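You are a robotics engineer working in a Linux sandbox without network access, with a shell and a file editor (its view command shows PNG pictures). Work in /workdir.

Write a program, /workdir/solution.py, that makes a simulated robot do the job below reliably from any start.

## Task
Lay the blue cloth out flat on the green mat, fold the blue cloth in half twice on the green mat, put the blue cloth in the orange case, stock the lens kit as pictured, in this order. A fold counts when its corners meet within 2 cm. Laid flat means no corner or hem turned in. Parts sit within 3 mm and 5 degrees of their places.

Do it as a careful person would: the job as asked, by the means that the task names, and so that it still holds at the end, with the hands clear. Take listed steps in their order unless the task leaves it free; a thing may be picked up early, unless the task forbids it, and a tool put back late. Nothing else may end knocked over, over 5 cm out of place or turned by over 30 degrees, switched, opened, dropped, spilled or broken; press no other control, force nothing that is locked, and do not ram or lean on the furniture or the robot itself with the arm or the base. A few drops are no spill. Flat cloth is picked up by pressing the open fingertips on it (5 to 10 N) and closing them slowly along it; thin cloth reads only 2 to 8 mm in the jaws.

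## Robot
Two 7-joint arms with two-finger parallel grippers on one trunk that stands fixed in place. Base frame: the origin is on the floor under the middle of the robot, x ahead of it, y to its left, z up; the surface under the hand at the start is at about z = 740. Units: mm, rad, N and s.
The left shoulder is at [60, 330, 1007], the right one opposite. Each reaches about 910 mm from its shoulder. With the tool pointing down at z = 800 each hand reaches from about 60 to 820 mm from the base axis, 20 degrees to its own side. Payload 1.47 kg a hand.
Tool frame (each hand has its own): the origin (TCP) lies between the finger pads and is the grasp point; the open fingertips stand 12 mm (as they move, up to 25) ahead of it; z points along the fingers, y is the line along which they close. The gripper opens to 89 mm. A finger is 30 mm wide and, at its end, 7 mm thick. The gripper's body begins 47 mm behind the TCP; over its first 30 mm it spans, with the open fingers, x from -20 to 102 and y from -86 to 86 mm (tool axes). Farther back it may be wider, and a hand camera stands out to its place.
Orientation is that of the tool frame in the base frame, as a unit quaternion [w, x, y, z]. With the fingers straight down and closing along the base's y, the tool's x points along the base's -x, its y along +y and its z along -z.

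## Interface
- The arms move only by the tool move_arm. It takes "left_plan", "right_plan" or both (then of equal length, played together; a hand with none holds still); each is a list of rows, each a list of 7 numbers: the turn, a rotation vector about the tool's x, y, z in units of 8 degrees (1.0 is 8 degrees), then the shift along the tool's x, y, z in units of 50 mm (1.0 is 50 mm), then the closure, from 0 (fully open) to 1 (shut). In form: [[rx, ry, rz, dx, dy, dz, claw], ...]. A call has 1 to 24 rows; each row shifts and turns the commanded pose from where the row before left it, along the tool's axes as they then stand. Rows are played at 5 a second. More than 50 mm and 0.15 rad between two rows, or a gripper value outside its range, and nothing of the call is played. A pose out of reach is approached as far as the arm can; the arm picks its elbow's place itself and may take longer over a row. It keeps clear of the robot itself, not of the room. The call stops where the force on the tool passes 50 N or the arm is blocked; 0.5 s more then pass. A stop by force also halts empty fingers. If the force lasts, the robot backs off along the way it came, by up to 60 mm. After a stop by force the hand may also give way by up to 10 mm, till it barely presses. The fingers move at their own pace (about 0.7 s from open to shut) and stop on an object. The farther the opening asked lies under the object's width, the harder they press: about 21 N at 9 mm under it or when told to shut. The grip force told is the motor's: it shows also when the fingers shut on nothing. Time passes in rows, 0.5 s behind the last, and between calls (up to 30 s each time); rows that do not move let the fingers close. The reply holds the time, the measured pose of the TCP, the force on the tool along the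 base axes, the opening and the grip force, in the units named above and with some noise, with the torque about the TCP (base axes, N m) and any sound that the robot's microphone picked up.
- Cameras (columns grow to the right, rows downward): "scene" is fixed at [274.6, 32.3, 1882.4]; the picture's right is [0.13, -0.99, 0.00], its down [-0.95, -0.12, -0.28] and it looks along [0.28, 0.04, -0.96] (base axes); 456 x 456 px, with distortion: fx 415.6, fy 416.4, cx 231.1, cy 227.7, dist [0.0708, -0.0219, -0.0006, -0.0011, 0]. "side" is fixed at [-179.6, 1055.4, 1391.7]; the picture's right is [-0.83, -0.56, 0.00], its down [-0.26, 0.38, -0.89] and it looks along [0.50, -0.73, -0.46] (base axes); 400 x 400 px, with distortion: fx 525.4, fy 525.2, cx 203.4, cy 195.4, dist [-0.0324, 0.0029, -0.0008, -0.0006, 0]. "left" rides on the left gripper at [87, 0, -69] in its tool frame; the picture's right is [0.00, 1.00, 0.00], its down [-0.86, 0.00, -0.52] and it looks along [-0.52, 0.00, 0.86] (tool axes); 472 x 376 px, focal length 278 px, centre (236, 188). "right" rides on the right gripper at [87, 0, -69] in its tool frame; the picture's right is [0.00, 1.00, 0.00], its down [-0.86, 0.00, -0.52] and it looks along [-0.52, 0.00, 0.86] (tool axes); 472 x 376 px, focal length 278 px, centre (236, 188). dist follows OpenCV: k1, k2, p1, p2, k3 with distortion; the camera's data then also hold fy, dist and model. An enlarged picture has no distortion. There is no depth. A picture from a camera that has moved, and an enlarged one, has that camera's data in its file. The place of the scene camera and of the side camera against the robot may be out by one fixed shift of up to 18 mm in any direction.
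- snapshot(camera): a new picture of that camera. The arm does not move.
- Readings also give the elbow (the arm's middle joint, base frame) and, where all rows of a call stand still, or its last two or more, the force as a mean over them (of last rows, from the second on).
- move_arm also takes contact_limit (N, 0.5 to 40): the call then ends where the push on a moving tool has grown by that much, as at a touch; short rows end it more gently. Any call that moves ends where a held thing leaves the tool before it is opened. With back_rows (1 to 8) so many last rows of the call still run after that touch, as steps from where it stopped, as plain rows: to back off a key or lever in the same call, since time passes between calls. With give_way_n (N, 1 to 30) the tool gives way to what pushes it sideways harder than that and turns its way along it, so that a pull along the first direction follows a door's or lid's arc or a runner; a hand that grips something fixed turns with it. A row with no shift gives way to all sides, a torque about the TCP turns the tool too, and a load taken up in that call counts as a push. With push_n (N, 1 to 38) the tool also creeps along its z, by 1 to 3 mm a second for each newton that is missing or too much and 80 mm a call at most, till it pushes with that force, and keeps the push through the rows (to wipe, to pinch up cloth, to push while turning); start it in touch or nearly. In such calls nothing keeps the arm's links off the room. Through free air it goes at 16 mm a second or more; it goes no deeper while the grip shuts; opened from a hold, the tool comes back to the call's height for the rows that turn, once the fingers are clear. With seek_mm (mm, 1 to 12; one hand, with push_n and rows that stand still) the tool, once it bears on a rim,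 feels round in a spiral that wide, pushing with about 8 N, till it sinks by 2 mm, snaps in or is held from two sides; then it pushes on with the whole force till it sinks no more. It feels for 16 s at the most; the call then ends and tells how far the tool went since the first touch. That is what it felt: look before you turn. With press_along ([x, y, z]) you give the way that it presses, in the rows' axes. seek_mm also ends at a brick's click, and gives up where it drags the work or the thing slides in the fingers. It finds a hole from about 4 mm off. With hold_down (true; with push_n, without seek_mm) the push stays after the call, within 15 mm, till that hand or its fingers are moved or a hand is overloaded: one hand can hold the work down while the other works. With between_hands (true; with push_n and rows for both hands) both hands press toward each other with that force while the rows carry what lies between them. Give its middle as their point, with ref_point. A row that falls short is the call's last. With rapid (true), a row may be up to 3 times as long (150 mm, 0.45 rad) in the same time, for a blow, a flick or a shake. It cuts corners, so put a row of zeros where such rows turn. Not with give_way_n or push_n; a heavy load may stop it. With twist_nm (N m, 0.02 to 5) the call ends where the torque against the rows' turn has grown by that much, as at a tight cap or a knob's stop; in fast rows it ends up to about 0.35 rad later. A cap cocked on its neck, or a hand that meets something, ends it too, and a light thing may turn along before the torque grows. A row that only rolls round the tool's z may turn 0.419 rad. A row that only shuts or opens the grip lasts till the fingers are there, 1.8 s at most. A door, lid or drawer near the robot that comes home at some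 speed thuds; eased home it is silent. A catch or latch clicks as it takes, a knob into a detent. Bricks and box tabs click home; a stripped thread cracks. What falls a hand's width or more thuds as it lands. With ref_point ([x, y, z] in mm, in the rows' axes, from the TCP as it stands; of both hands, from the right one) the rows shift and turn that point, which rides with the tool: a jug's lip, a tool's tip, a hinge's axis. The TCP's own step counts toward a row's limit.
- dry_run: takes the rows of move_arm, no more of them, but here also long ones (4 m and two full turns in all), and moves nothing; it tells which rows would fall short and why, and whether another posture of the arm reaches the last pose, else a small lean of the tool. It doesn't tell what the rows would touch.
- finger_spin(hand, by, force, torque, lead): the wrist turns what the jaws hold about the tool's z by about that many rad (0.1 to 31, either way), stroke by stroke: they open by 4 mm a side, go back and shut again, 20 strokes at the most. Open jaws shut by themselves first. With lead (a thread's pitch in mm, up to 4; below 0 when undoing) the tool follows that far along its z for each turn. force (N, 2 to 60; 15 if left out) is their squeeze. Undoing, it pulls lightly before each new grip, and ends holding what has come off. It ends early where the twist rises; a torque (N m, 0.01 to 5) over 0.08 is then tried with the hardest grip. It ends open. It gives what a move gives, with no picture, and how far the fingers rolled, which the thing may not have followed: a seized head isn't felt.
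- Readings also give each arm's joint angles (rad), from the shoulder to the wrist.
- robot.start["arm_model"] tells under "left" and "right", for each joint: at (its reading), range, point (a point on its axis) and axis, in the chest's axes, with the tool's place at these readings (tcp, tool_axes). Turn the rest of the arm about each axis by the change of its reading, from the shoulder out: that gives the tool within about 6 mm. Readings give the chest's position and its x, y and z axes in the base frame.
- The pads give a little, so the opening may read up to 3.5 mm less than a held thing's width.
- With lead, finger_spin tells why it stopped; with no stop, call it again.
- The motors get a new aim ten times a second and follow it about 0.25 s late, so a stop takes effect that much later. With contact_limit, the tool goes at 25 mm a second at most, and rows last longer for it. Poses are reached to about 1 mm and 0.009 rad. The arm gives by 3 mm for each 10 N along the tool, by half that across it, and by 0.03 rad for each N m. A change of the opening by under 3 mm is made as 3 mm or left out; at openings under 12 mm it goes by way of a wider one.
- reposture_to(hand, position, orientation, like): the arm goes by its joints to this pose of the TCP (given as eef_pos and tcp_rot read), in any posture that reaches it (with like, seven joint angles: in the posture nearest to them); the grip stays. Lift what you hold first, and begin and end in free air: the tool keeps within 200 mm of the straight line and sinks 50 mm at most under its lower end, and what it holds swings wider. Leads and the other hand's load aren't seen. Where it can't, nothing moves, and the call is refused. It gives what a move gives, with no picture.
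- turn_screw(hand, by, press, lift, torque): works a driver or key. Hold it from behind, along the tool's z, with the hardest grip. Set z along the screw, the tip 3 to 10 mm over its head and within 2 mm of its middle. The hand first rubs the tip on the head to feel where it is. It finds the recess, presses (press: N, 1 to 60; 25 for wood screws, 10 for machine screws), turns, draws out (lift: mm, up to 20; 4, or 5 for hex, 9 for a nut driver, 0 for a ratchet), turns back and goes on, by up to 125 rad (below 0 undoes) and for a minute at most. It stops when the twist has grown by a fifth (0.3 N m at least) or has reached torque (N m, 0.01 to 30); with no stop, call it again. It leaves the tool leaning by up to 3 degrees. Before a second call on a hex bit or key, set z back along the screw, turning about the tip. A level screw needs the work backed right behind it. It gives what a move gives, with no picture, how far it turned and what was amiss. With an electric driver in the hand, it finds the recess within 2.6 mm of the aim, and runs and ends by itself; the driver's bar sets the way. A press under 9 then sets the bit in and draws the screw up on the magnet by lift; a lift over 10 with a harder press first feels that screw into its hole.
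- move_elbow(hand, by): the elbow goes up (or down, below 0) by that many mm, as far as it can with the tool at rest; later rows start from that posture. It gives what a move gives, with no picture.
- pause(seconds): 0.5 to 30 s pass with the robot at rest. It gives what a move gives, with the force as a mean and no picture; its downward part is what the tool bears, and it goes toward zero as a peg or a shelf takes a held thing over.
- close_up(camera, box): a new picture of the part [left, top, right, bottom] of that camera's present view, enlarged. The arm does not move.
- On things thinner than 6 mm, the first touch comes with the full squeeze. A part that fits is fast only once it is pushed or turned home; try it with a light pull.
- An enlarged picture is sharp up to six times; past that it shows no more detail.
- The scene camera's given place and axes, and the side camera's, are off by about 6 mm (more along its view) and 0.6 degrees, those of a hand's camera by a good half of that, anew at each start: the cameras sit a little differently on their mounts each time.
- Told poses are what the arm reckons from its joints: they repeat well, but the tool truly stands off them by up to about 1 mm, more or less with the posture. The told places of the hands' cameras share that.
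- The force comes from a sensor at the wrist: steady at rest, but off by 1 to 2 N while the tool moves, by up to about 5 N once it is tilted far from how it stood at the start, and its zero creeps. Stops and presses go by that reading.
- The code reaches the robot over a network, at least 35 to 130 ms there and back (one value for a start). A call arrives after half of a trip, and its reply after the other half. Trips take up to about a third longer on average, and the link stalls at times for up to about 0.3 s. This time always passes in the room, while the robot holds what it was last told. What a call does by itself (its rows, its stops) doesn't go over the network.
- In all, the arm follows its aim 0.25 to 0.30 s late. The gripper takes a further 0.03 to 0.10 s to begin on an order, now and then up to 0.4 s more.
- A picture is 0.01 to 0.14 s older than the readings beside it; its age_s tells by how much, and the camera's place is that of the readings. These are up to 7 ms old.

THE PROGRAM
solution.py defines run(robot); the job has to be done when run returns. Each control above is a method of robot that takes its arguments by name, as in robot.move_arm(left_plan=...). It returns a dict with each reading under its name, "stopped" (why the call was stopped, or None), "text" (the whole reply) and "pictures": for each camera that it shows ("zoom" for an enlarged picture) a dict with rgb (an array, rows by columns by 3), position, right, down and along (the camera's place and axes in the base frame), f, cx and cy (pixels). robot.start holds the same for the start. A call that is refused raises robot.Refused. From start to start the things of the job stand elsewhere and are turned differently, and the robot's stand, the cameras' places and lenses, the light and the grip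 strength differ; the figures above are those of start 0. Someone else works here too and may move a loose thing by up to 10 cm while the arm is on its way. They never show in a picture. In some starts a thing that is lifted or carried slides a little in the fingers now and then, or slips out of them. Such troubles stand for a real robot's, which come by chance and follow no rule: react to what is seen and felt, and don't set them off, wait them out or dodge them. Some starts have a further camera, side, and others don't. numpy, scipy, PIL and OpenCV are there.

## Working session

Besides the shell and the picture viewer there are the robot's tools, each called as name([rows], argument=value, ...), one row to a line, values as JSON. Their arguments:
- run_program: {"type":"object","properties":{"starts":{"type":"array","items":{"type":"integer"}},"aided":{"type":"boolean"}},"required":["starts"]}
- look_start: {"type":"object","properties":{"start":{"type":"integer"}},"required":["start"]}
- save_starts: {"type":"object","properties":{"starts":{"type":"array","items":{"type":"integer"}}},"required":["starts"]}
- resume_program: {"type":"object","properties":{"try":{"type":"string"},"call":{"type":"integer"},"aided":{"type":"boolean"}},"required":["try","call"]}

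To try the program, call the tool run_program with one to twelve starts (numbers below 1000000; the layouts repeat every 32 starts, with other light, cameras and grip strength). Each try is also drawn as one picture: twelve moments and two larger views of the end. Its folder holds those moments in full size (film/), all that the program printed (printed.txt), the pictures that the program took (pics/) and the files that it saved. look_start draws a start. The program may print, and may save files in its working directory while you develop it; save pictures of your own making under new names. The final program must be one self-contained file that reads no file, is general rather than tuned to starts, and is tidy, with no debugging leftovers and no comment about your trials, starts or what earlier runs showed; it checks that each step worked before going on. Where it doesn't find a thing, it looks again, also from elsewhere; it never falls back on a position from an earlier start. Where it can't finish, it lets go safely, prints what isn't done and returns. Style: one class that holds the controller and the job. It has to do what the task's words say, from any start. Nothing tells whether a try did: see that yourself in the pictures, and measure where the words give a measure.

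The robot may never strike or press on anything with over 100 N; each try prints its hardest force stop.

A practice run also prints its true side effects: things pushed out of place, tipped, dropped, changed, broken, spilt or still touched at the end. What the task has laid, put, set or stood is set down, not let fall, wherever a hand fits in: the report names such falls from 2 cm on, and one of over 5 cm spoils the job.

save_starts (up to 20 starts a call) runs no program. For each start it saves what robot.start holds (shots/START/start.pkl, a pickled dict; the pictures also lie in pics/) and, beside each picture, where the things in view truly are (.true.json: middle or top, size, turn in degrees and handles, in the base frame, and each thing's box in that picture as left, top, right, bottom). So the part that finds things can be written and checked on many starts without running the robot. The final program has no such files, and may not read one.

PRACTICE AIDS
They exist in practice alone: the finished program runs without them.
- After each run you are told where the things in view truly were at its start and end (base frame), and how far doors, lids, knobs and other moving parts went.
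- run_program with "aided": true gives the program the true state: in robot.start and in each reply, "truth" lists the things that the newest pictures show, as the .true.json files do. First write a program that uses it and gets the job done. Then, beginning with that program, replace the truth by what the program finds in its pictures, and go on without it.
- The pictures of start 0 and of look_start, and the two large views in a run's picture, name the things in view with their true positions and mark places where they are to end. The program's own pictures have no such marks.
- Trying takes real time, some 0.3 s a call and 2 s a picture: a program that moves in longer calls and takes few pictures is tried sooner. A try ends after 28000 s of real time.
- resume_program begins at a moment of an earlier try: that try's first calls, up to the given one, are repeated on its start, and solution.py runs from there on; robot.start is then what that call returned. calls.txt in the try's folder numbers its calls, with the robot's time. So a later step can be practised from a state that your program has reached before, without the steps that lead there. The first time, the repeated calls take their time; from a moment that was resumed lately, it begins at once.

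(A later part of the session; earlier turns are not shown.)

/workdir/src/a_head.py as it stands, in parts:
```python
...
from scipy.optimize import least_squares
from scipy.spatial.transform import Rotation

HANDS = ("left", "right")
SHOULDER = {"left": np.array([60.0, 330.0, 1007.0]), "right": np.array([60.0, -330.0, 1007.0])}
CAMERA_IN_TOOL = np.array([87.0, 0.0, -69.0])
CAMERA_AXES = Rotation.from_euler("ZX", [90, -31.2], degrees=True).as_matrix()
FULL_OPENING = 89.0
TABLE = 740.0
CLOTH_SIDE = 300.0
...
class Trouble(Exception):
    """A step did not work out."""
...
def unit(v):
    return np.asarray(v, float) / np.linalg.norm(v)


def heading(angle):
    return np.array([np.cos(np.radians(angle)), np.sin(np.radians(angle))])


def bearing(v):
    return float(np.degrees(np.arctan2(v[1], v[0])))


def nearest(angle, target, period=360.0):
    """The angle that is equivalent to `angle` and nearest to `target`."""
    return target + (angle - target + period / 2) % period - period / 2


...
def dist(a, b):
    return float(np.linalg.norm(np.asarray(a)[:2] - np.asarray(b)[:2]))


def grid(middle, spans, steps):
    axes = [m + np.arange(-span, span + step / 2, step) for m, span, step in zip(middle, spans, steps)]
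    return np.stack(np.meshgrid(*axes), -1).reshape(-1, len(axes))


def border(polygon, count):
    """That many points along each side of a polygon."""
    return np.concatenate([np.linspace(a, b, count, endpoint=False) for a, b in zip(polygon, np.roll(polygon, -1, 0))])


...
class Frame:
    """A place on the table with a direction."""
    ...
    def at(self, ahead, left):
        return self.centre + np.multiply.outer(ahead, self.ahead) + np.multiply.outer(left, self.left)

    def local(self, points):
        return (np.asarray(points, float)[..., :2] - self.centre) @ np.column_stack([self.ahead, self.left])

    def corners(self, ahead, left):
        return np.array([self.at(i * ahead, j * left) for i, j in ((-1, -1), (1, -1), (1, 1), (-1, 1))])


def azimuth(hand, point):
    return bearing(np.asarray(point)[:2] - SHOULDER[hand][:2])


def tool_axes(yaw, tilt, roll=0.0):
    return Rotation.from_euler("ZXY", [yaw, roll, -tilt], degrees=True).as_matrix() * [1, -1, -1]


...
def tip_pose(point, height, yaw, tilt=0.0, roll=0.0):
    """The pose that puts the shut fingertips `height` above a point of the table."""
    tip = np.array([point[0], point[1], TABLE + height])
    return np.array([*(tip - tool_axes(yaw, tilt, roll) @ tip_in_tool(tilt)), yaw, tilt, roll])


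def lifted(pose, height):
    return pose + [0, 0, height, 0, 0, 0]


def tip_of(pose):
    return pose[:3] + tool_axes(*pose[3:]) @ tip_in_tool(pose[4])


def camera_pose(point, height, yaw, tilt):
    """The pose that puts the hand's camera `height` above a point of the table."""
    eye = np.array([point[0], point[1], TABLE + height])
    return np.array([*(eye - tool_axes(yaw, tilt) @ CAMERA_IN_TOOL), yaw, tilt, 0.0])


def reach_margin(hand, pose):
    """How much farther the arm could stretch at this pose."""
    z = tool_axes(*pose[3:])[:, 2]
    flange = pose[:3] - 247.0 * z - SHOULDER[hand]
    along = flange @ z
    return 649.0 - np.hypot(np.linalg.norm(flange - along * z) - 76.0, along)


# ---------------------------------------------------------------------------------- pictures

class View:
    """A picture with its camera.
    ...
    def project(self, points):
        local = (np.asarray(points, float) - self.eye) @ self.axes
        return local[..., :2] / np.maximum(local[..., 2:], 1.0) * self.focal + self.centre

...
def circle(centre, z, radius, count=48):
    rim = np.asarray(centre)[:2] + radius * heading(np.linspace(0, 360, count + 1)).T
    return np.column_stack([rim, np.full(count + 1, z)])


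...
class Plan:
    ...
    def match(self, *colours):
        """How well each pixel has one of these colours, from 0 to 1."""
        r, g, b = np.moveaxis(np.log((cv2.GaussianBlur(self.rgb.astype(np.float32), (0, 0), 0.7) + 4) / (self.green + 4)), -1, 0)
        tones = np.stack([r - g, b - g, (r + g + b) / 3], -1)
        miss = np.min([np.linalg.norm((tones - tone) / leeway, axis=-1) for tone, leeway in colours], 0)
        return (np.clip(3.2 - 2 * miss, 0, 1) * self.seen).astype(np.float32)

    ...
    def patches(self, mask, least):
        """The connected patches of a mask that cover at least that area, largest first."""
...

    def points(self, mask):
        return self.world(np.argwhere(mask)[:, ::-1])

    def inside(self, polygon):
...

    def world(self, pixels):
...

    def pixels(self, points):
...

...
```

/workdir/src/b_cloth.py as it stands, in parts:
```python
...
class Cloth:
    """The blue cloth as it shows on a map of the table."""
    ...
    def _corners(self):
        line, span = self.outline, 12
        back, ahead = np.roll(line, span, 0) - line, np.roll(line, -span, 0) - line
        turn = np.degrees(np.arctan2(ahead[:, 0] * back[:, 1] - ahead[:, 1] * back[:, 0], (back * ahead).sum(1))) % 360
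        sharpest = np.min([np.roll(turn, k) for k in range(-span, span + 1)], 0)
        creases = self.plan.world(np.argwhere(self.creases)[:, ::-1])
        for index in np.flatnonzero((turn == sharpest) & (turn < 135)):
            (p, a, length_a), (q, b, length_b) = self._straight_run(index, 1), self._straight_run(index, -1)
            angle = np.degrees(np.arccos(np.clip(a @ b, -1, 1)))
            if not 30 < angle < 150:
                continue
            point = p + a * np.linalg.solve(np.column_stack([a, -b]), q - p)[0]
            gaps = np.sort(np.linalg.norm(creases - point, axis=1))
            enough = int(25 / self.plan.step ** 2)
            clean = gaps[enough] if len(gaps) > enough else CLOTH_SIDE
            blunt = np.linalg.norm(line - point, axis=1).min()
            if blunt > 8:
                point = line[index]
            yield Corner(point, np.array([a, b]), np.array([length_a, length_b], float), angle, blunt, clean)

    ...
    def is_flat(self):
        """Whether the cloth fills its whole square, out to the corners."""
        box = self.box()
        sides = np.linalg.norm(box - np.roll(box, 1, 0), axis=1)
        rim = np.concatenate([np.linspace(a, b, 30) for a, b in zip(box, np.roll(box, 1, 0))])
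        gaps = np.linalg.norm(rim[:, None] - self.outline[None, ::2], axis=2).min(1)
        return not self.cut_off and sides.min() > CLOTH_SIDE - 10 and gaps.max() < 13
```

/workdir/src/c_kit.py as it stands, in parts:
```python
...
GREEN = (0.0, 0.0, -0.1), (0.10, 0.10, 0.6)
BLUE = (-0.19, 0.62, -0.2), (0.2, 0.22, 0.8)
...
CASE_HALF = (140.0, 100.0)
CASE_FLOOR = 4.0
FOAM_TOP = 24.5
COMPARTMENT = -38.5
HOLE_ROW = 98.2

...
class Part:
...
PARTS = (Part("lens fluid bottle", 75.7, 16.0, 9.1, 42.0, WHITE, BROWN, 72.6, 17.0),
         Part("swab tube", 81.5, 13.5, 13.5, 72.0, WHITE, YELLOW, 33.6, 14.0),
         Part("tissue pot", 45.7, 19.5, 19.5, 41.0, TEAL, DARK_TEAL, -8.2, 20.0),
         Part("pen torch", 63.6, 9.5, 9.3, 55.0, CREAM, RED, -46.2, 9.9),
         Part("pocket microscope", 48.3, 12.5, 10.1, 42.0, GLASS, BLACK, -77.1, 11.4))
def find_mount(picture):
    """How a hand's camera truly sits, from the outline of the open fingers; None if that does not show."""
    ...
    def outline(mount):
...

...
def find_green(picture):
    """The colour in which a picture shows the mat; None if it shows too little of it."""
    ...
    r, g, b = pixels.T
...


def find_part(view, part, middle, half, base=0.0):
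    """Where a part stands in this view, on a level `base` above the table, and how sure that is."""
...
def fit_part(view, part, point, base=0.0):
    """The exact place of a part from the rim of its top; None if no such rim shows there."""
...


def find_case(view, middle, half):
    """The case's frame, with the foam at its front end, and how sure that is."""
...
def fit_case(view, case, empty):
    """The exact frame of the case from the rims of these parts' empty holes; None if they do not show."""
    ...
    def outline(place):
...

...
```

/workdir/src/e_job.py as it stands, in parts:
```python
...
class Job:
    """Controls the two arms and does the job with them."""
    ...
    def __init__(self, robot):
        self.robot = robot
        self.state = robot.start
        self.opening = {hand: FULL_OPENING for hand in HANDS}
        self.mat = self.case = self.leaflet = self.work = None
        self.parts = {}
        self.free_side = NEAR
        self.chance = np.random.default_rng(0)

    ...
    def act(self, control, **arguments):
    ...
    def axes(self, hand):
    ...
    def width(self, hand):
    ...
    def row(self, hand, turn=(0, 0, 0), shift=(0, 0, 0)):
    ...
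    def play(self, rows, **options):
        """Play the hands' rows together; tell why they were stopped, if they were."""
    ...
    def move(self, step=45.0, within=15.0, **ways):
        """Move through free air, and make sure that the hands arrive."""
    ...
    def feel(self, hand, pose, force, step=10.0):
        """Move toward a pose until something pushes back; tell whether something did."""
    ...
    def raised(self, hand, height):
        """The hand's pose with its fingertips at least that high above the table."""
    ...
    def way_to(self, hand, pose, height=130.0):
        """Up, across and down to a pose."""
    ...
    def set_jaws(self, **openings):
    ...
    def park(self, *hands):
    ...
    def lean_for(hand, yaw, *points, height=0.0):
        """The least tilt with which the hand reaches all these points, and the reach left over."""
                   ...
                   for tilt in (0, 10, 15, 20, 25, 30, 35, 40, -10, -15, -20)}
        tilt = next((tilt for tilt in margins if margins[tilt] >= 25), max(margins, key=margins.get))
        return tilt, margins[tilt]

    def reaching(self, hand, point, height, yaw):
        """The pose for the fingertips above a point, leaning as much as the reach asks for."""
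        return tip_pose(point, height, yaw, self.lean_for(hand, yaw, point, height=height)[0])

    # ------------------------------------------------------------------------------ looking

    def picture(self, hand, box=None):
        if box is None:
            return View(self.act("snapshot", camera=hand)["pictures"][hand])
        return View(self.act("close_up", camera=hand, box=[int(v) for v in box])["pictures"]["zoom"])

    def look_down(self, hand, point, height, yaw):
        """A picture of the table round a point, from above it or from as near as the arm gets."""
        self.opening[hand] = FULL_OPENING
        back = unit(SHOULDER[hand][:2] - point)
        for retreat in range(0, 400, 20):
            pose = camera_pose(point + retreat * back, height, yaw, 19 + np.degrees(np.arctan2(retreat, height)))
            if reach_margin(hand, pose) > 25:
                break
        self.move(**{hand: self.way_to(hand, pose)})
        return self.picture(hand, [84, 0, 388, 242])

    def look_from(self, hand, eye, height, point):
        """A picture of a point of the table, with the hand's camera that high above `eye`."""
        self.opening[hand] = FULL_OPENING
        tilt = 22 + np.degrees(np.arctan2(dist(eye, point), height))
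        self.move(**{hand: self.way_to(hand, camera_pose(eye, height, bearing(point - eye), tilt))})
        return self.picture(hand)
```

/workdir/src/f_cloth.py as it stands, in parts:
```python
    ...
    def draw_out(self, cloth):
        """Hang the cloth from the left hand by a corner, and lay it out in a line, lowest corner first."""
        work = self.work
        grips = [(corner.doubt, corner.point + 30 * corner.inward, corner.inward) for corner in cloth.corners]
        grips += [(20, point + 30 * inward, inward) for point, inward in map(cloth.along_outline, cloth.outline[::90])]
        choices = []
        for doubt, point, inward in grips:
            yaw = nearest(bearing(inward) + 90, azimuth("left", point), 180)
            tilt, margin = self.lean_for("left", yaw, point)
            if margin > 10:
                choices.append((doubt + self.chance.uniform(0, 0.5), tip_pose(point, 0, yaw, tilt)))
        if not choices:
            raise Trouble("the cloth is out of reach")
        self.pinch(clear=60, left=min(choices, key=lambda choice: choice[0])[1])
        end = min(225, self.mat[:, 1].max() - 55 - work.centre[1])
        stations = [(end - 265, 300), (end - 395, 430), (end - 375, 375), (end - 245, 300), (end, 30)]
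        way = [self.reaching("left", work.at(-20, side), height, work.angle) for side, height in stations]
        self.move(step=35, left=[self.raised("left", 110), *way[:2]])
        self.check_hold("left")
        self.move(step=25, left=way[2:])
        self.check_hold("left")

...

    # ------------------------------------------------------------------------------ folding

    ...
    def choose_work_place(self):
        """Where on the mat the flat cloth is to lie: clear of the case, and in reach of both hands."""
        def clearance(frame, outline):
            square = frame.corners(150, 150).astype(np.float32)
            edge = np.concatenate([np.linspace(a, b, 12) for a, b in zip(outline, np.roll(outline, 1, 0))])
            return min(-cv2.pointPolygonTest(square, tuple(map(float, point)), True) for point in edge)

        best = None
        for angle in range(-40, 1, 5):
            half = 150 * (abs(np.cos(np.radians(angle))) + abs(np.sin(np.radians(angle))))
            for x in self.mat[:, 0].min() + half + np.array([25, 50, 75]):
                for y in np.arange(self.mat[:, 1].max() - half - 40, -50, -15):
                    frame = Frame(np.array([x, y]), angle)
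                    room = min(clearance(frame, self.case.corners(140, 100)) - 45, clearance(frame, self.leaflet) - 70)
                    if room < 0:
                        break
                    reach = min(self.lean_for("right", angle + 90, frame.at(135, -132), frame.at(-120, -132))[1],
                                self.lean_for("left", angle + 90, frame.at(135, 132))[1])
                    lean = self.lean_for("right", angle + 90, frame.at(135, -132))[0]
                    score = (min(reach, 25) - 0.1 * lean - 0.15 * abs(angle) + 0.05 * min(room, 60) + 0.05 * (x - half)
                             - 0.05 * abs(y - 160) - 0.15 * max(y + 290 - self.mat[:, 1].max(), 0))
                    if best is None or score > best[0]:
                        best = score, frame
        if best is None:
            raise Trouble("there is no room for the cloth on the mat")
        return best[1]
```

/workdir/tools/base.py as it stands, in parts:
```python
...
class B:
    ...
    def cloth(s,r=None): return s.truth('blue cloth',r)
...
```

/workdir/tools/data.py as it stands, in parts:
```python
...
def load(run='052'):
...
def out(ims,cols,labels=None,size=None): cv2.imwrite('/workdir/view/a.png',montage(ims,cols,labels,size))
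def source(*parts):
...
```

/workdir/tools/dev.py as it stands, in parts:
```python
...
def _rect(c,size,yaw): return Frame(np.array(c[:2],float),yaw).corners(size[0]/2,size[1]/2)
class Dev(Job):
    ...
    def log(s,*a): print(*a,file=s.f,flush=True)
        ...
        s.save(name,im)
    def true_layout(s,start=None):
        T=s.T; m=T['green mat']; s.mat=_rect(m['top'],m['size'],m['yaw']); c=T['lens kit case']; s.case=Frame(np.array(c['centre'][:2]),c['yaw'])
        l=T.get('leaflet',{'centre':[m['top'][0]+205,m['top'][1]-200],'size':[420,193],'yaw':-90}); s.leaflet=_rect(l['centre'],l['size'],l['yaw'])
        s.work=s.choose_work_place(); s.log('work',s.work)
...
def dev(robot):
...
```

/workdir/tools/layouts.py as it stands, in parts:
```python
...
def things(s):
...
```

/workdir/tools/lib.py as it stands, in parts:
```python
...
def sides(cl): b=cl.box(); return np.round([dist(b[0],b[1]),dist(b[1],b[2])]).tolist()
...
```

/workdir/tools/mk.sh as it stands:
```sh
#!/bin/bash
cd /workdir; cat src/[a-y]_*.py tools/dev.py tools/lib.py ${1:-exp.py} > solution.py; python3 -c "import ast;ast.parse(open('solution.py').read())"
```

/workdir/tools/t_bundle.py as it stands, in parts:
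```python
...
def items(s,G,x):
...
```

View /workdir/view/a.png

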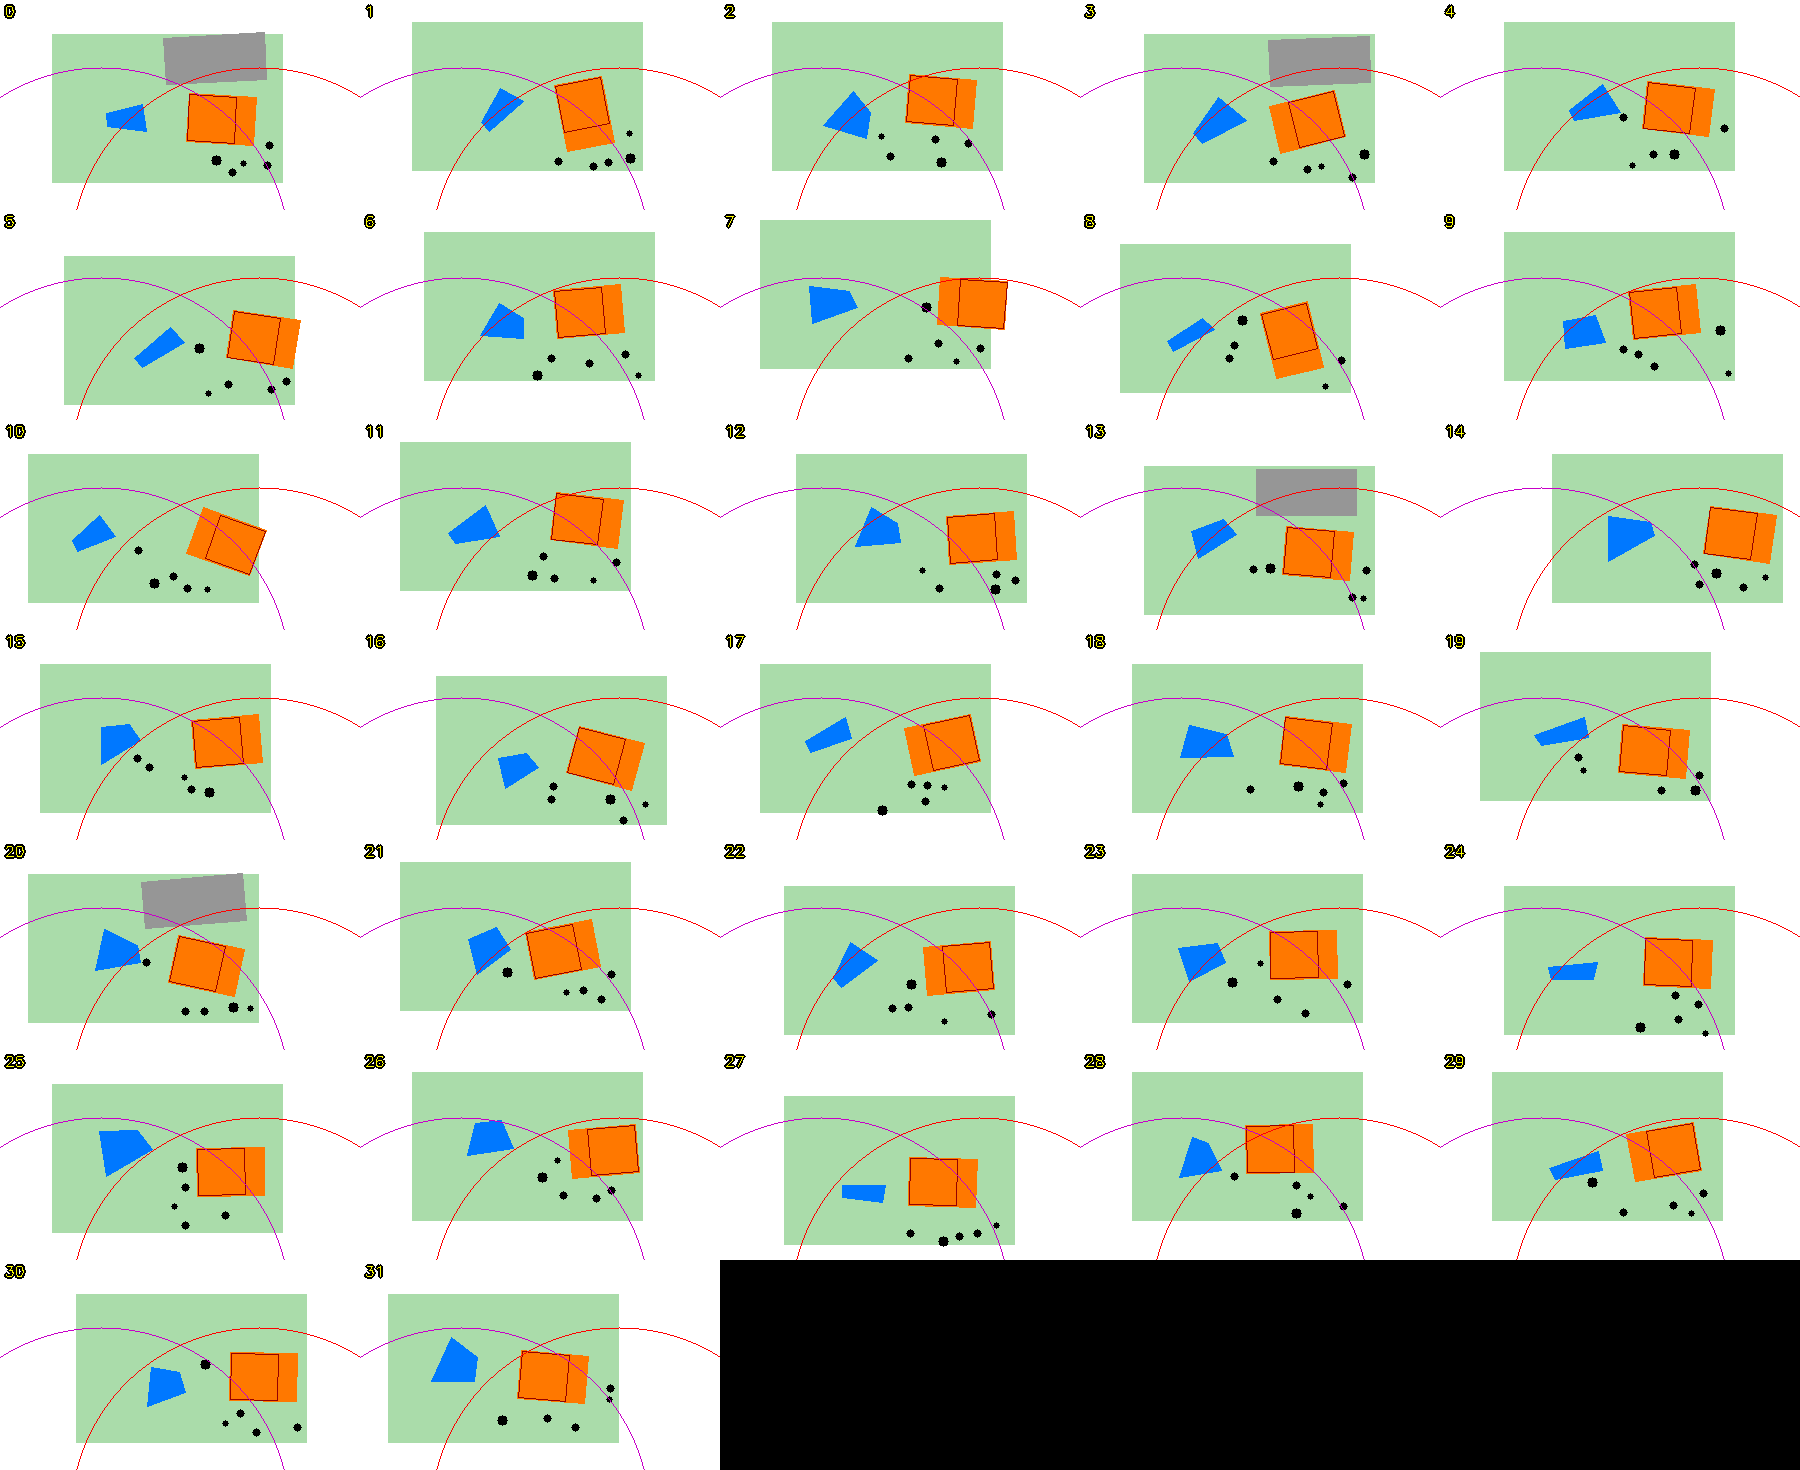

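```bash
cd /workdir && git init -q 2>/dev/null; mv src/f_cloth.py src/h_cloth.py && python3 - <<'P'
import re
s=open('src/e_job.py').read()
s=s.replace('''        self.mat = self.case = self.leaflet = self.work = None
        self.parts = {}
''','''        self.cameras, self.parts = {}, {}
        self.front = self.right_edge = self.left_edge = self.obstacles = self.case = self.work = self.brink = None
''')
i=s.index('    # ------------------------------------------------------------------------------ looking')
s=s[:i]
open('src/e_job.py','w').write(s)
h=open('src/h_cloth.py').read()
h=h[:h.index('    # ------------------------------------------------------------------------------ folding')]
h=h.replace("self.mat[:, 1].max()","self.left_edge")
open('src/h_cloth.py','w').write(h)
a=open('src/a_head.py').read()
a=a.replace('''    def corners(self, ahead, left):
        return np.array([self.at(i * ahead, j * left) for i, j in ((-1, -1), (1, -1), (1, 1), (-1, 1))])
''','''    def corners(self, ahead, left):
        return np.array([self.at(i * ahead, j * left) for i, j in ((-1, -1), (1, -1), (1, 1), (-1, 1))])

    def outside(self, points, ahead, left):
        """How far points lie outside a rectangle round this place; below zero they lie inside."""
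        beyond = np.abs(self.local(points)) - [ahead, left]
        return np.linalg.norm(np.maximum(beyond, 0), axis=-1) + np.minimum(beyond.max(-1), 0)
''')
a=a.replace('''def lifted(pose, height):''','''def grip_pose(point, height, yaw, tilt):
    """The pose that puts the middle of the pads `height` above a point of the table."""
    return np.array([*([point[0], point[1], TABLE + height] - 13.0 * tool_axes(yaw, tilt)[:, 2]), yaw, tilt, 0.0])


def lifted(pose, height):''')
a=a.replace('''def grid(middle, spans, steps):''','''def gaps(points, others):
    """The distance from each point to the nearest of the others."""
    return KDTree(others).query(points)[0]


def grid(middle, spans, steps):''')
a=a.replace("from scipy.spatial.transform import Rotation","from scipy.spatial import KDTree\nfrom scipy.spatial.transform import Rotation")
a=a.replace('''HANDS = ("left", "right")
''','''HANDS = ("left", "right")
SIDE = {"left": 1, "right": -1}
''')
open('src/a_head.py','w').write(a)
b=open('src/b_cloth.py').read()
b=b.replace('''            gaps = np.sort(np.linalg.norm(creases - point, axis=1))
            enough = int(25 / self.plan.step ** 2)
            clean = gaps[enough] if len(gaps) > enough else CLOTH_SIDE''','''            radii = np.sort(np.linalg.norm(creases - point, axis=1))
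            enough = int(25 / self.plan.step ** 2)
            clean = radii[enough] if len(radii) > enough else CLOTH_SIDE''')
b=b.replace('''        rim = np.concatenate([np.linspace(a, b, 30) for a, b in zip(box, np.roll(box, 1, 0))])
        gaps = np.linalg.norm(rim[:, None] - self.outline[None, ::2], axis=2).min(1)
        return not self.cut_off and sides.min() > CLOTH_SIDE - 10 and gaps.max() < 13''','''        return not self.cut_off and sides.min() > CLOTH_SIDE - 10 and gaps(border(box, 30), self.outline).max() < 13''')
open('src/b_cloth.py','w').write(b)
l=open('tools/lib.py').read()
l=l.replace('gaps(','tgaps(')
open('tools/lib.py','w').write(l)
P
cat > src/f_look.py <<'E'
    # ------------------------------------------------------------------------------ looking

    def calibrate(self, hand):
        """Find how a hand's camera sits and how it sees colours."""
        for x, y in ((560, 200), (520, 80), (600, 280), (500, 260)):
            self.move(**{hand: self.way_to(hand, tip_pose((x, SIDE[hand] * y), 230, 0, 45))})
            picture = self.act("snapshot", camera=hand)["pictures"][hand]
            self.cameras[hand] = find_mount(picture), find_green(picture)
            if all(found is not None for found in self.cameras[hand]):
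                return self.park(hand)
        raise Trouble(f"the {hand} camera does not show the fingers and the mat")

    def picture(self, hand, box=None):
        if box is None:
            return View(self.act("snapshot", camera=hand)["pictures"][hand], *self.cameras[hand])
        return View(self.act("close_up", camera=hand, box=[int(v) for v in box])["pictures"]["zoom"], *self.cameras[hand])

    def zoom(self, hand, point, height):
        """An enlarged picture of a point that high above the table."""
        picture = self.state["pictures"][hand]
        half, size = np.array([75, 60]), np.array(picture["rgb"].shape[1::-1])
        middle = np.clip(View(picture, *self.cameras[hand]).project([*point, TABLE + height]), half, size - half)
        return self.picture(hand, [*(middle - half), *(middle + half)])

    def look_down(self, hand, point, height, yaw):
        """A picture of the table round a point, from above it or from as near as the arm gets."""
        self.opening[hand] = FULL_OPENING
        back = unit(SHOULDER[hand][:2] - point)
        for retreat in range(0, 400, 20):
            pose = camera_pose(point + retreat * back, height, yaw, 19 + np.degrees(np.arctan2(retreat, height)))
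            if reach_margin(hand, pose) > 25:
                break
        self.move(within=80, **{hand: self.way_to(hand, pose)})
        return self.picture(hand, [84, 0, 388, 242])

    def look_from(self, hand, eye, height, point):
        """A picture of a point of the table, with the hand's camera that high above `eye`."""
        self.opening[hand] = FULL_OPENING
        tilt = 22 + np.degrees(np.arctan2(dist(eye, point), height))
        self.move(**{hand: self.way_to(hand, camera_pose(eye, height, bearing(point - eye), tilt))})
        return self.picture(hand)

    def overview(self, hand, y):
        """A picture of the table's whole depth round that y."""
        self.opening[hand] = FULL_OPENING
        self.move(within=80, **{hand: self.way_to(hand, camera_pose((440, y), 560, 0, 33))})
        return self.picture(hand)

    def search(self, name, find, sure, views=()):
        """Look over the table from one place after another till `find` is sure of a thing."""
        area = (self.front + 200, (self.right_edge + self.left_edge) / 2), (260, (self.left_edge - self.right_edge) / 2 + 80)
        finds, places = [find(view, *area) for view in views], [-230, 20, -520, -110, -370]
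        while not finds or max(score for _, score in finds) < sure:
            if not places:
                raise Trouble(f"the {name} is not to be seen")
            finds.append(find(self.overview("right", places.pop(0)), *area))
        return max(finds, key=lambda found: found[1])[0]

    def search_case(self, views=()):
        self.case = self.search("case", find_case, 1.5, views)

    def search_part(self, part, views=()):
        self.parts[part] = self.search(part.name, lambda view, *area: find_part(view, part, *area), 0.98, views)

    def survey(self):
        """Find the mat, what stands on it, and the cloth."""
        views = [self.overview("left", 330)]
        self.park("left")
        views += [self.overview("right", y) for y in (-60, -400)]
        plans = [view.plan((560, 0), (320, 760), step=2) for view in views]
        plan, green = plans[0], np.any([plan.match(GREEN) > 0.5 for plan in plans], 0)
        mat = next(iter(plan.patches(green, 100000)), None)
        if mat is None:
            raise Trouble("the mat is not to be seen")
        rows, columns = mat[mat.any(1)], mat[:, mat.any(0)]
        self.front, self.right_edge = plan.world([np.median(rows.argmax(1)), np.percentile(columns.argmax(0), 25)])
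        self.left_edge = plan.world([0, len(mat) - 1 - np.percentile(columns[::-1].argmax(0), 25)])[1]
        blue = np.any([plan.match(BLUE) > 0.5 for plan in plans], 0)
        taken = cv2.morphologyEx((plan.inside(self.mat(0)) & ~green & ~blue).astype(np.uint8), cv2.MORPH_OPEN, np.ones((31, 31)))
        self.search_case(views)
        self.obstacles = np.vstack([plan.points(cv2.morphologyEx(taken, cv2.MORPH_GRADIENT, np.ones((2, 2))))[::4],
                                    border(self.case.corners(*CASE_HALF), 20)])
        for part in PARTS:
            self.search_part(part, views)
        return self.see_cloth(views[0], (600, 270), (320, 420))

    def mat(self, margin):
        """The corners of the mat's near part, moved inward by a margin."""
        x, y = (self.front + margin, self.front + 600), (self.right_edge + margin, self.left_edge - margin)
        return np.array([(x[0], y[0]), (x[1], y[0]), (x[1], y[1]), (x[0], y[1])])

    def see_cloth(self, view, middle, half):
        plan = view.plan(middle, half)
        plan.seen[:max(int(plan.pixels([0, self.right_edge + 10])[1]), 0)] = False
        return Cloth(plan)

    # ------------------------------------------------------------------------------ planning

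    def choose_work_place(self):
        """Where on the mat the flat cloth is to lie: clear of other things, and in reach of both hands."""
        options = []
        for angle in range(-40, 1, 5):
            half = CLOTH_SIDE / 2 * np.abs(heading(angle)).sum()
            for x in self.front + half + np.array([25, 50, 75]):
                for y in np.arange(self.left_edge - half - 40, -50, -15):
                    frame = Frame(np.array([x, y]), angle)
                    room = frame.outside(self.obstacles, CLOTH_SIDE / 2, CLOTH_SIDE / 2).min() - 45
                    if room < -30:
                        break
                    lean, reach = self.lean_for("right", angle + 90, frame.at(135, -132), frame.at(-120, -132))
                    reach = min(reach, self.lean_for("left", angle + 90, frame.at(135, 132))[1], 25)
                    score = (reach - 0.1 * lean - 0.15 * abs(angle) + min(room, 0.05 * room, 3) + 0.05 * (x - half)
                             - 0.05 * abs(y - 160) - 0.15 * max(y + 290 - self.left_edge, 0))
                    options.append((score, frame))
        if not options:
            raise Trouble("there is no room for the cloth on the mat")
        return max(options, key=lambda option: option[0])[1]

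    def choose_brink(self):
        """The place on the mat's front edge at which the cloth is folded."""
        def merit(y):
            room = Frame(np.array([self.front + 90, y]), 0).outside(self.obstacles, 110, 150).min()
            return min(room, 25) - 0.1 * abs(y - 95)

        return Frame(np.array([self.front, max(np.arange(self.left_edge - 180, -100, -10), key=merit)]), 0)

    def out_of_the_way(self, points, cloth):
        """How far points lie outside the room that the cloth and the hands on it will take."""
        return np.min([Frame(self.work.at(-170, 165), self.work.angle).outside(points, 400, 400),
                       Frame(self.brink.at(60, 165), 0).outside(points, 200, 380), gaps(points, cloth.outline) - 130], 0)

E
cat > src/g_parts.py <<'E'
    # ------------------------------------------------------------------------------ the parts

    def others(self, part):
        """The rims of the parts other than this one."""
        return np.concatenate([circle(point, 0, other.radius, 12)[:, :2] for other, point in self.parts.items() if other != part])

    def grip_yaw(self, part, point, tilt):
        """The yaw that leaves the fingers most room round a part."""
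        rims = np.vstack([self.others(part), border(self.case.corners(*CASE_HALF), 20)])
        outward = azimuth("right", point)

        def merit(yaw):
            room = Frame(point, yaw).outside(rims, 17 + tilt / 2, part.radius + 26).min()
            reach = reach_margin("right", grip_pose(point, CARRY + part.grip_height, yaw, tilt))
            return min(room, 15) + min(reach, 20) - 0.03 * abs(yaw - outward)

        return max(outward + np.arange(-90, 91, 10), key=merit)

    def hover(self, part, point, yaw, tilt):
        """Bring the right hand to the height at which it carries a part, above a point."""
        pose = grip_pose(point, CARRY + part.grip_height, yaw, tilt)
        self.move(right=[self.raised("right", tip_of(pose)[2] - TABLE), pose])

    def locate(self, part, tilt):
        """Hover over a part and find its exact place; tell the yaw to take it with."""
        for _ in range(5):
            aim = self.parts[part]
            yaw = self.grip_yaw(part, aim, tilt)
            self.opening["right"] = FULL_OPENING
            self.hover(part, aim, yaw, tilt)
            point, score = find_part(self.picture("right"), part, aim, 120)
            if score < (0.6 if dist(point, aim) < 15 else 0.95):
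                self.search_part(part)
                continue
            self.parts[part] = point
            if dist(point, aim) < 15:
                exact = fit_part(self.zoom("right", point, part.height), part, point)
                self.parts[part] = point if exact is None else exact
                return yaw
        raise Trouble(f"the {part.name} is not where it seemed to be")

    def holds(self, part):
        return self.opening["right"] == 0 and -9 < self.width("right") - 2 * part.radius < 3

    def pick(self, part, tilt):
        """Take a standing part with the right hand and lift it."""
        yaw = self.locate(part, tilt)
        point = self.parts[part]
        self.opening["right"] = 2 * part.radius + 22
        self.move(step=20, right=grip_pose(point, part.height + 25, yaw, tilt))
        if self.feel("right", grip_pose(point, part.grip_height, yaw, tilt), 4):
            raise Trouble(f"the fingers met something at the {part.name}")
        self.set_jaws(right=0)
        if not self.holds(part):
            raise Trouble(f"the fingers missed the {part.name}")
        self.move(step=25, right=lifted(self.pose("right"), CARRY))
        return yaw

    def bring(self, part, point, yaw, tilt):
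        self.move(step=30, right=grip_pose(point, CARRY + part.grip_height, yaw, tilt))
        if not self.holds(part):
            raise Trouble(f"the {part.name} slipped out")

    def release(self, part):
        """Open the fingers a little and lift them off a part."""
        self.set_jaws(right=2 * part.radius + 14)
        pose = self.pose("right")
        self.move(step=20, right=lifted(pose, max(TABLE + CARRY + part.grip_height - tip_of(pose)[2] - 12, 0)))

    def stand(self, part, point, yaw, tilt):
        """Set the held part down on the mat."""
        self.bring(part, point, yaw, tilt)
        self.move(step=20, right=grip_pose(point, part.grip_height + 30, yaw, tilt))
        self.feel("right", grip_pose(point, part.grip_height - 8, yaw, tilt), 3)
        self.parts[part] = point
        self.release(part)

    def free_spot(self, part, cloth):
        """A place on the mat where a part is in nothing's way."""
        spots = grid(self.mat(0).mean(0) - [150, 0], (120, (self.left_edge - self.right_edge) / 2 - 30), (10, 10))
        spots = spots[[reach_margin("right", grip_pose(spot, CARRY + part.grip_height, 0, 0)) > 20 for spot in spots]]
        rooms = [self.out_of_the_way(spots, cloth), gaps(spots, self.others(part)) - 40, gaps(spots, self.obstacles) - 45,
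                 self.case.outside(spots, *CASE_HALF) - 45, spots[:, 0] - self.front - 25, spots[:, 1] - self.right_edge - 25]
        return spots[np.argmax(np.min(rooms, 0))]

    def make_room(self, cloth):
        """Stand aside the parts that are in the cloth's way."""
        def stand_aside(part):
            tilt = self.lean_for("right", azimuth("right", self.parts[part]), self.parts[part], height=CARRY + part.grip_height)[0]
            self.pick(part, tilt)
            spot = self.free_spot(part, cloth)
            self.stand(part, spot, self.grip_yaw(part, spot, tilt), tilt)

        for part in sorted(PARTS, key=lambda part: self.out_of_the_way(self.parts[part], cloth)):
            if self.out_of_the_way(self.parts[part], cloth) < 0:
                self.persist(f"Moving the {part.name} aside", 4, lambda: stand_aside(part), lambda: self.release(part))
        self.park("right")

    def hole(self, part):
        return self.case.at(HOLE_ROW, part.hole)

    def sight_hole(self, part, yaw, tilt):
        """Bring the held part over its hole, and find the hole's exact place."""
        for _ in range(4):
            self.bring(part, self.hole(part), nearest(self.case.angle + 90, yaw, 180), tilt)
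            case = fit_case(self.zoom("right", self.hole(part), FOAM_TOP), self.case, [part])
            if case:
                self.case = case
                return nearest(case.angle + 90, yaw, 180)
            self.move(step=30, right=self.raised("right", 280))
            case, score = find_case(self.picture("right"), self.case.centre, 130)
            if score > 1.2:
                self.case = case
        raise Trouble(f"the hole for the {part.name} is not to be seen")

    def seat(self, part):
        """Take a part and set it into its hole in the foam."""
        hole = self.hole(part)
        yaw = nearest(self.case.angle + 90, azimuth("right", hole), 180)
        tilt = max(self.lean_for("right", azimuth("right", self.parts[part]), self.parts[part], height=CARRY + part.grip_height)[0],
                   self.lean_for("right", yaw, hole, height=CARRY + part.grip_height)[0])
        self.pick(part, tilt)
        yaw = self.sight_hole(part, yaw, tilt)
        self.parts[part] = hole = self.hole(part)
        seated = grip_pose(hole, CASE_FLOOR + part.grip_height, yaw, tilt)
        self.move(step=15, right=lifted(seated, FOAM_TOP + 14))
        self.feel("right", lifted(seated, -4), 3, step=4)
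        if self.pose("right")[2] > seated[2] + 6:
            down = self.axes("right").T @ [0, 0, -1]
            self.play({"right": [self.row("right")] * 3}, push_n=10, seek_mm=5, press_along=down.tolist())
        self.release(part)
        self.check_seat(part)

    def check_seat(self, part):
        view = self.zoom("right", self.hole(part), CASE_FLOOR + part.height)
        point, score = find_part(view, part, self.hole(part), 20, CASE_FLOOR)
        if score < 0.5 or dist(point, self.hole(part)) > 4:
            raise Trouble(f"the {part.name} does not sit in its hole")

    def stock(self):
        for part in PARTS:
            self.persist(f"Stocking the {part.name}", 4, lambda: self.seat(part), lambda: self.release(part))
        self.park("right")

    @staticmethod
    def persist(step, tries, attempt, tidy):
        """Try a step till it works, tidying up after each try that does not."""
        for _ in range(tries):
            try:
                return attempt()
            except Trouble as trouble:
                print(f"{step}: {trouble}.")
                tidy()
        raise Trouble(f"{step} did not work")

E
sed -i 's/^HOLE_ROW = 98.2/HOLE_ROW = 98.2\nCARRY = 100.0/' src/c_kit.py
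python3 - <<'P'
import pickle
d=pickle.load(open('/workdir/shots/0/start.pkl','rb')); print(d.keys())
P
grep -n "pictures" runs/052_start0*/calls.txt | head -3; head -20 runs/052_start*33*/calls.txt; ls runs | tail -12
```

```text
dict_keys(['stopped', 'text', 'time', 'left_eef_pos', 'left_tcp_rot', 'left_contact_force', 'left_torque', 'left_width', 'left_grasp_force', 'left_joint angles', 'left_elbow', 'right_eef_pos', 'right_tcp_rot', 'right_contact_force', 'right_torque', 'right_width', 'right_grasp_force', 'right_joint angles', 'right_elbow', 'chest position', 'chest axes', 'pictures', 'arm_model'])
1 3.5 s reposture_to
2 7.0 s reposture_to
3 7.1 s snapshot
4 9.4 s move_arm
5 9.5 s snapshot
6 11.5 s move_arm
7 11.6 s snapshot
8 11.7 s close_up
9 11.8 s close_up
10 11.9 s close_up
11 14.2 s move_arm
12 16.5 s move_arm
13 16.6 s snapshot
14 19.8 s move_arm
15 19.9 s snapshot
16 20.0 s close_up
17 24.3 s move_arm
18 24.4 s snapshot
19 24.5 s close_up
20 26.4 s move_arm
052_start33
052_start35
052_start37
052_start39
052_start40
052_start42
052_start48
052_start49
052_start52
052_start53
052_start60
052_start63grep: runs/052_start0*/calls.txt: No such file or directory
```

```bash
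cd /workdir && python3 - <<'P'
s=open('src/f_look.py').read()
s=s.replace('''        picture = self.state["pictures"][hand]
        half, size = np.array([75, 60]), np.array(picture["rgb"].shape[1::-1])
        middle = np.clip(View(picture, *self.cameras[hand]).project([*point, TABLE + height]), half, size - half)
''','''        lens = self.robot.start["pictures"][hand]
        half, size = np.array([75, 60]), np.array(lens["rgb"].shape[1::-1])
        ray = (([*point, TABLE + height] - self.pose(hand)[:3]) @ self.axes(hand) - CAMERA_IN_TOOL) @ CAMERA_AXES
        middle = np.clip(size / 2 + lens["f"] * ray[:2] / ray[2], half, size - half)
''')
open('src/f_look.py','w').write(s)
d=open('tools/dev.py').read()
d=d[:d.index('    def true_layout')]+'''    def true_layout(s):
        T=s.T; m=T['green mat']; M=_rect(m['top'],m['size'],m['yaw']); c=T['lens kit case']; s.case=Frame(np.array(c['centre'][:2]),c['yaw'])
        s.front,s.right_edge,s.left_edge=M[:,0].min(),M[:,1].min(),M[:,1].max()
        l=T.get('leaflet',{'centre':[m['top'][0]+205,m['top'][1]-200],'size':[420,193],'yaw':-90})
        s.obstacles=np.vstack([border(_rect(l['centre'],l['size'],l['yaw']),30),border(s.case.corners(*CASE_HALF),20)])
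        s.parts={p:np.array(T[p.name]['centre'][:2]) for p in PARTS if p.name in T}
        s.work=s.choose_work_place(); s.brink=s.choose_brink(); s.log('work',s.work,s.brink)
'''+d[d.index('_dev=[]'):]
open('tools/dev.py','w').write(d)
P
cat > tools/t_plan.py <<'E'
import sys,time; sys.path.insert(0,'/workdir/tools')
from data import *
import layouts
S=source(); globals().update(S); exec(open('/workdir/tools/dev.py').read())
class R: start={}
ims=[]
for s in range(32):
    j=Job(R); j.T=T=layouts.things(s); j.log=lambda *a:None; Dev.true_layout(j)
    class cl: outline=border(np.array(T['blue cloth']['corners'])[:,:2],10)
    k=.24; im=np.full((210,360,3),255,np.uint8)
    P=lambda p:np.round(np.stack([180-np.asarray(p)[...,1]*k,210-(np.asarray(p)[...,0]-250)*k],-1)).astype(np.int32)
    cv2.fillPoly(im,[P(j.mat(0))],(170,220,170))
    g=grid((600,0),(300,700),(8,8)); 
    for p in P(g[j.out_of_the_way(g,cl)<0]): cv2.circle(im,tuple(map(int,p)),1,(200,235,200),-1)
    for p in P(j.obstacles): cv2.circle(im,tuple(map(int,p)),1,(0,100,255),-1)
    cv2.polylines(im,[P(j.work.corners(150,150))],True,(255,0,0)); cv2.polylines(im,[P(Frame(j.brink.at(50,0),0).corners(75,150))],True,(255,0,255))
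    cv2.fillPoly(im,[P(np.array(T['blue cloth']['corners']))],(255,160,80)); n=0
    for part in sorted(j.parts,key=lambda p:j.out_of_the_way(j.parts[p],cl)):
        p=j.parts[part]
        if j.out_of_the_way(p,cl)<0:
            q=j.free_spot(part,cl); j.parts[part]=q; cv2.line(im,tuple(map(int,P(p))),tuple(map(int,P(q))),(0,0,255)); n+=1
        cv2.circle(im,tuple(map(int,P(j.parts[part]))),int(part.radius*k+1),(0,0,0),-1)
    print(s,j.front,j.work.centre,j.work.angle,'room %.0f'%j.work.outside(j.obstacles,150,150).min(),'brink',j.brink.centre[1],'room %.0f'%Frame(j.brink.at(90,0),0).outside(j.obstacles,110,150).min(),n,'worst %.0f'%min(j.out_of_the_way(p,cl) for p in j.parts.values()))
    ims.append(im)
out(ims,5,list(range(32)))
E
python3 tools/t_plan.py
```

```text
0 365.0 [565. 180.] 0 room 55 brink 155.0 room 30 0 worst 91
1 415.0 [590. 165.] 0 room 78 brink 95.0 room 33 1 worst 102
2 415.0 [602.5 182.5] -5 room 51 brink 155.0 room 26 2 worst 86
3 365.0 [565. 160.] 0 room 46 brink 115.00000000000006 room 30 1 worst 95
4 415.0 [602.5 162.5] -5 room 93 brink 95.00000000000006 room 35 2 worst 16
5 315.0 [490. 160.] 0 room 94 brink 95.00000000000006 room 135 2 worst 25
6 415.0 [590. 160.] 0 room 68 brink 105.00000000000006 room 24 2 worst 96
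7 465.0 [640.  50.] 0 room 54 brink 95.0 room 99 3 worst 10
8 365.0 [565. 200.] 0 room 50 brink 145.0 room 27 3 worst 202
9 415.0 [590. 160.] 0 room 50 brink 125.00000000000006 room 28 2 worst 53
10 365.0 [565. 175.] 0 room 51 brink 155.0 room 32 4 worst 25
11 415.0 [602.5 172.5] -5 room 61 brink 135.0 room 30 3 worst 65
12 365.0 [552.5 142.5] -5 room 96 brink 95.00000000000006 room 147 1 worst 44
13 315.0 [490. 160.] 0 room 88 brink 95.00000000000006 room 38 2 worst 55
14 365.0 [590. -10.] 0 room 50 brink 95.00000000000006 room 254 0 worst 63
15 365.0 [540. 170.] 0 room 72 brink 115.0 room 28 4 worst 20
16 315.0 [515. 140.] 0 room 73 brink 95.00000000000006 room 57 2 worst 55
17 365.0 [565. 185.] 0 room 52 brink 135.0 room 34 2 worst 25
18 365.0 [540. 165.] 0 room 93 brink 105.0 room 33 1 worst 50
19 415.0 [602.5 202.5] -5 room 51 brink 185.0 room 28 2 worst 25
20 365.0 [540. 250.] 0 room 50 brink 225.0 room 25 1 worst 30
21 415.0 [623.7 286.3] -15 room 43 brink 215.0 room 28 1 worst 107
22 315.0 [490. 160.] 0 room 94 brink 95.00000000000006 room 55 3 worst 15
23 365.0 [540. 165.] 0 room 53 brink 135.0 room 25 3 worst 35
24 315.0 [490. 160.] 0 room 94 brink 95.00000000000006 room 41 1 worst 111
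25 365.0 [540. 165.] 0 room 84 brink 105.0 room 26 4 worst 15
26 415.0 [602.5 152.5] -5 room 88 brink 95.0 room 75 3 worst 35
27 315.0 [515. 175.] 0 room 58 brink 145.00000000000006 room 28 1 worst 108
28 415.0 [623.7 296.3] -15 room 52 brink 235.0 room 27 1 worst 170
29 415.0 [590. 165.] 0 room 47 brink 125.0 room 30 2 worst 45
30 365.0 [552.5 142.5] -5 room 96 brink 95.00000000000006 room 150 1 worst 67
31 365.0 [552.5 297.5] -5 room 51 brink 275.0 room 29 1 worst 91
```

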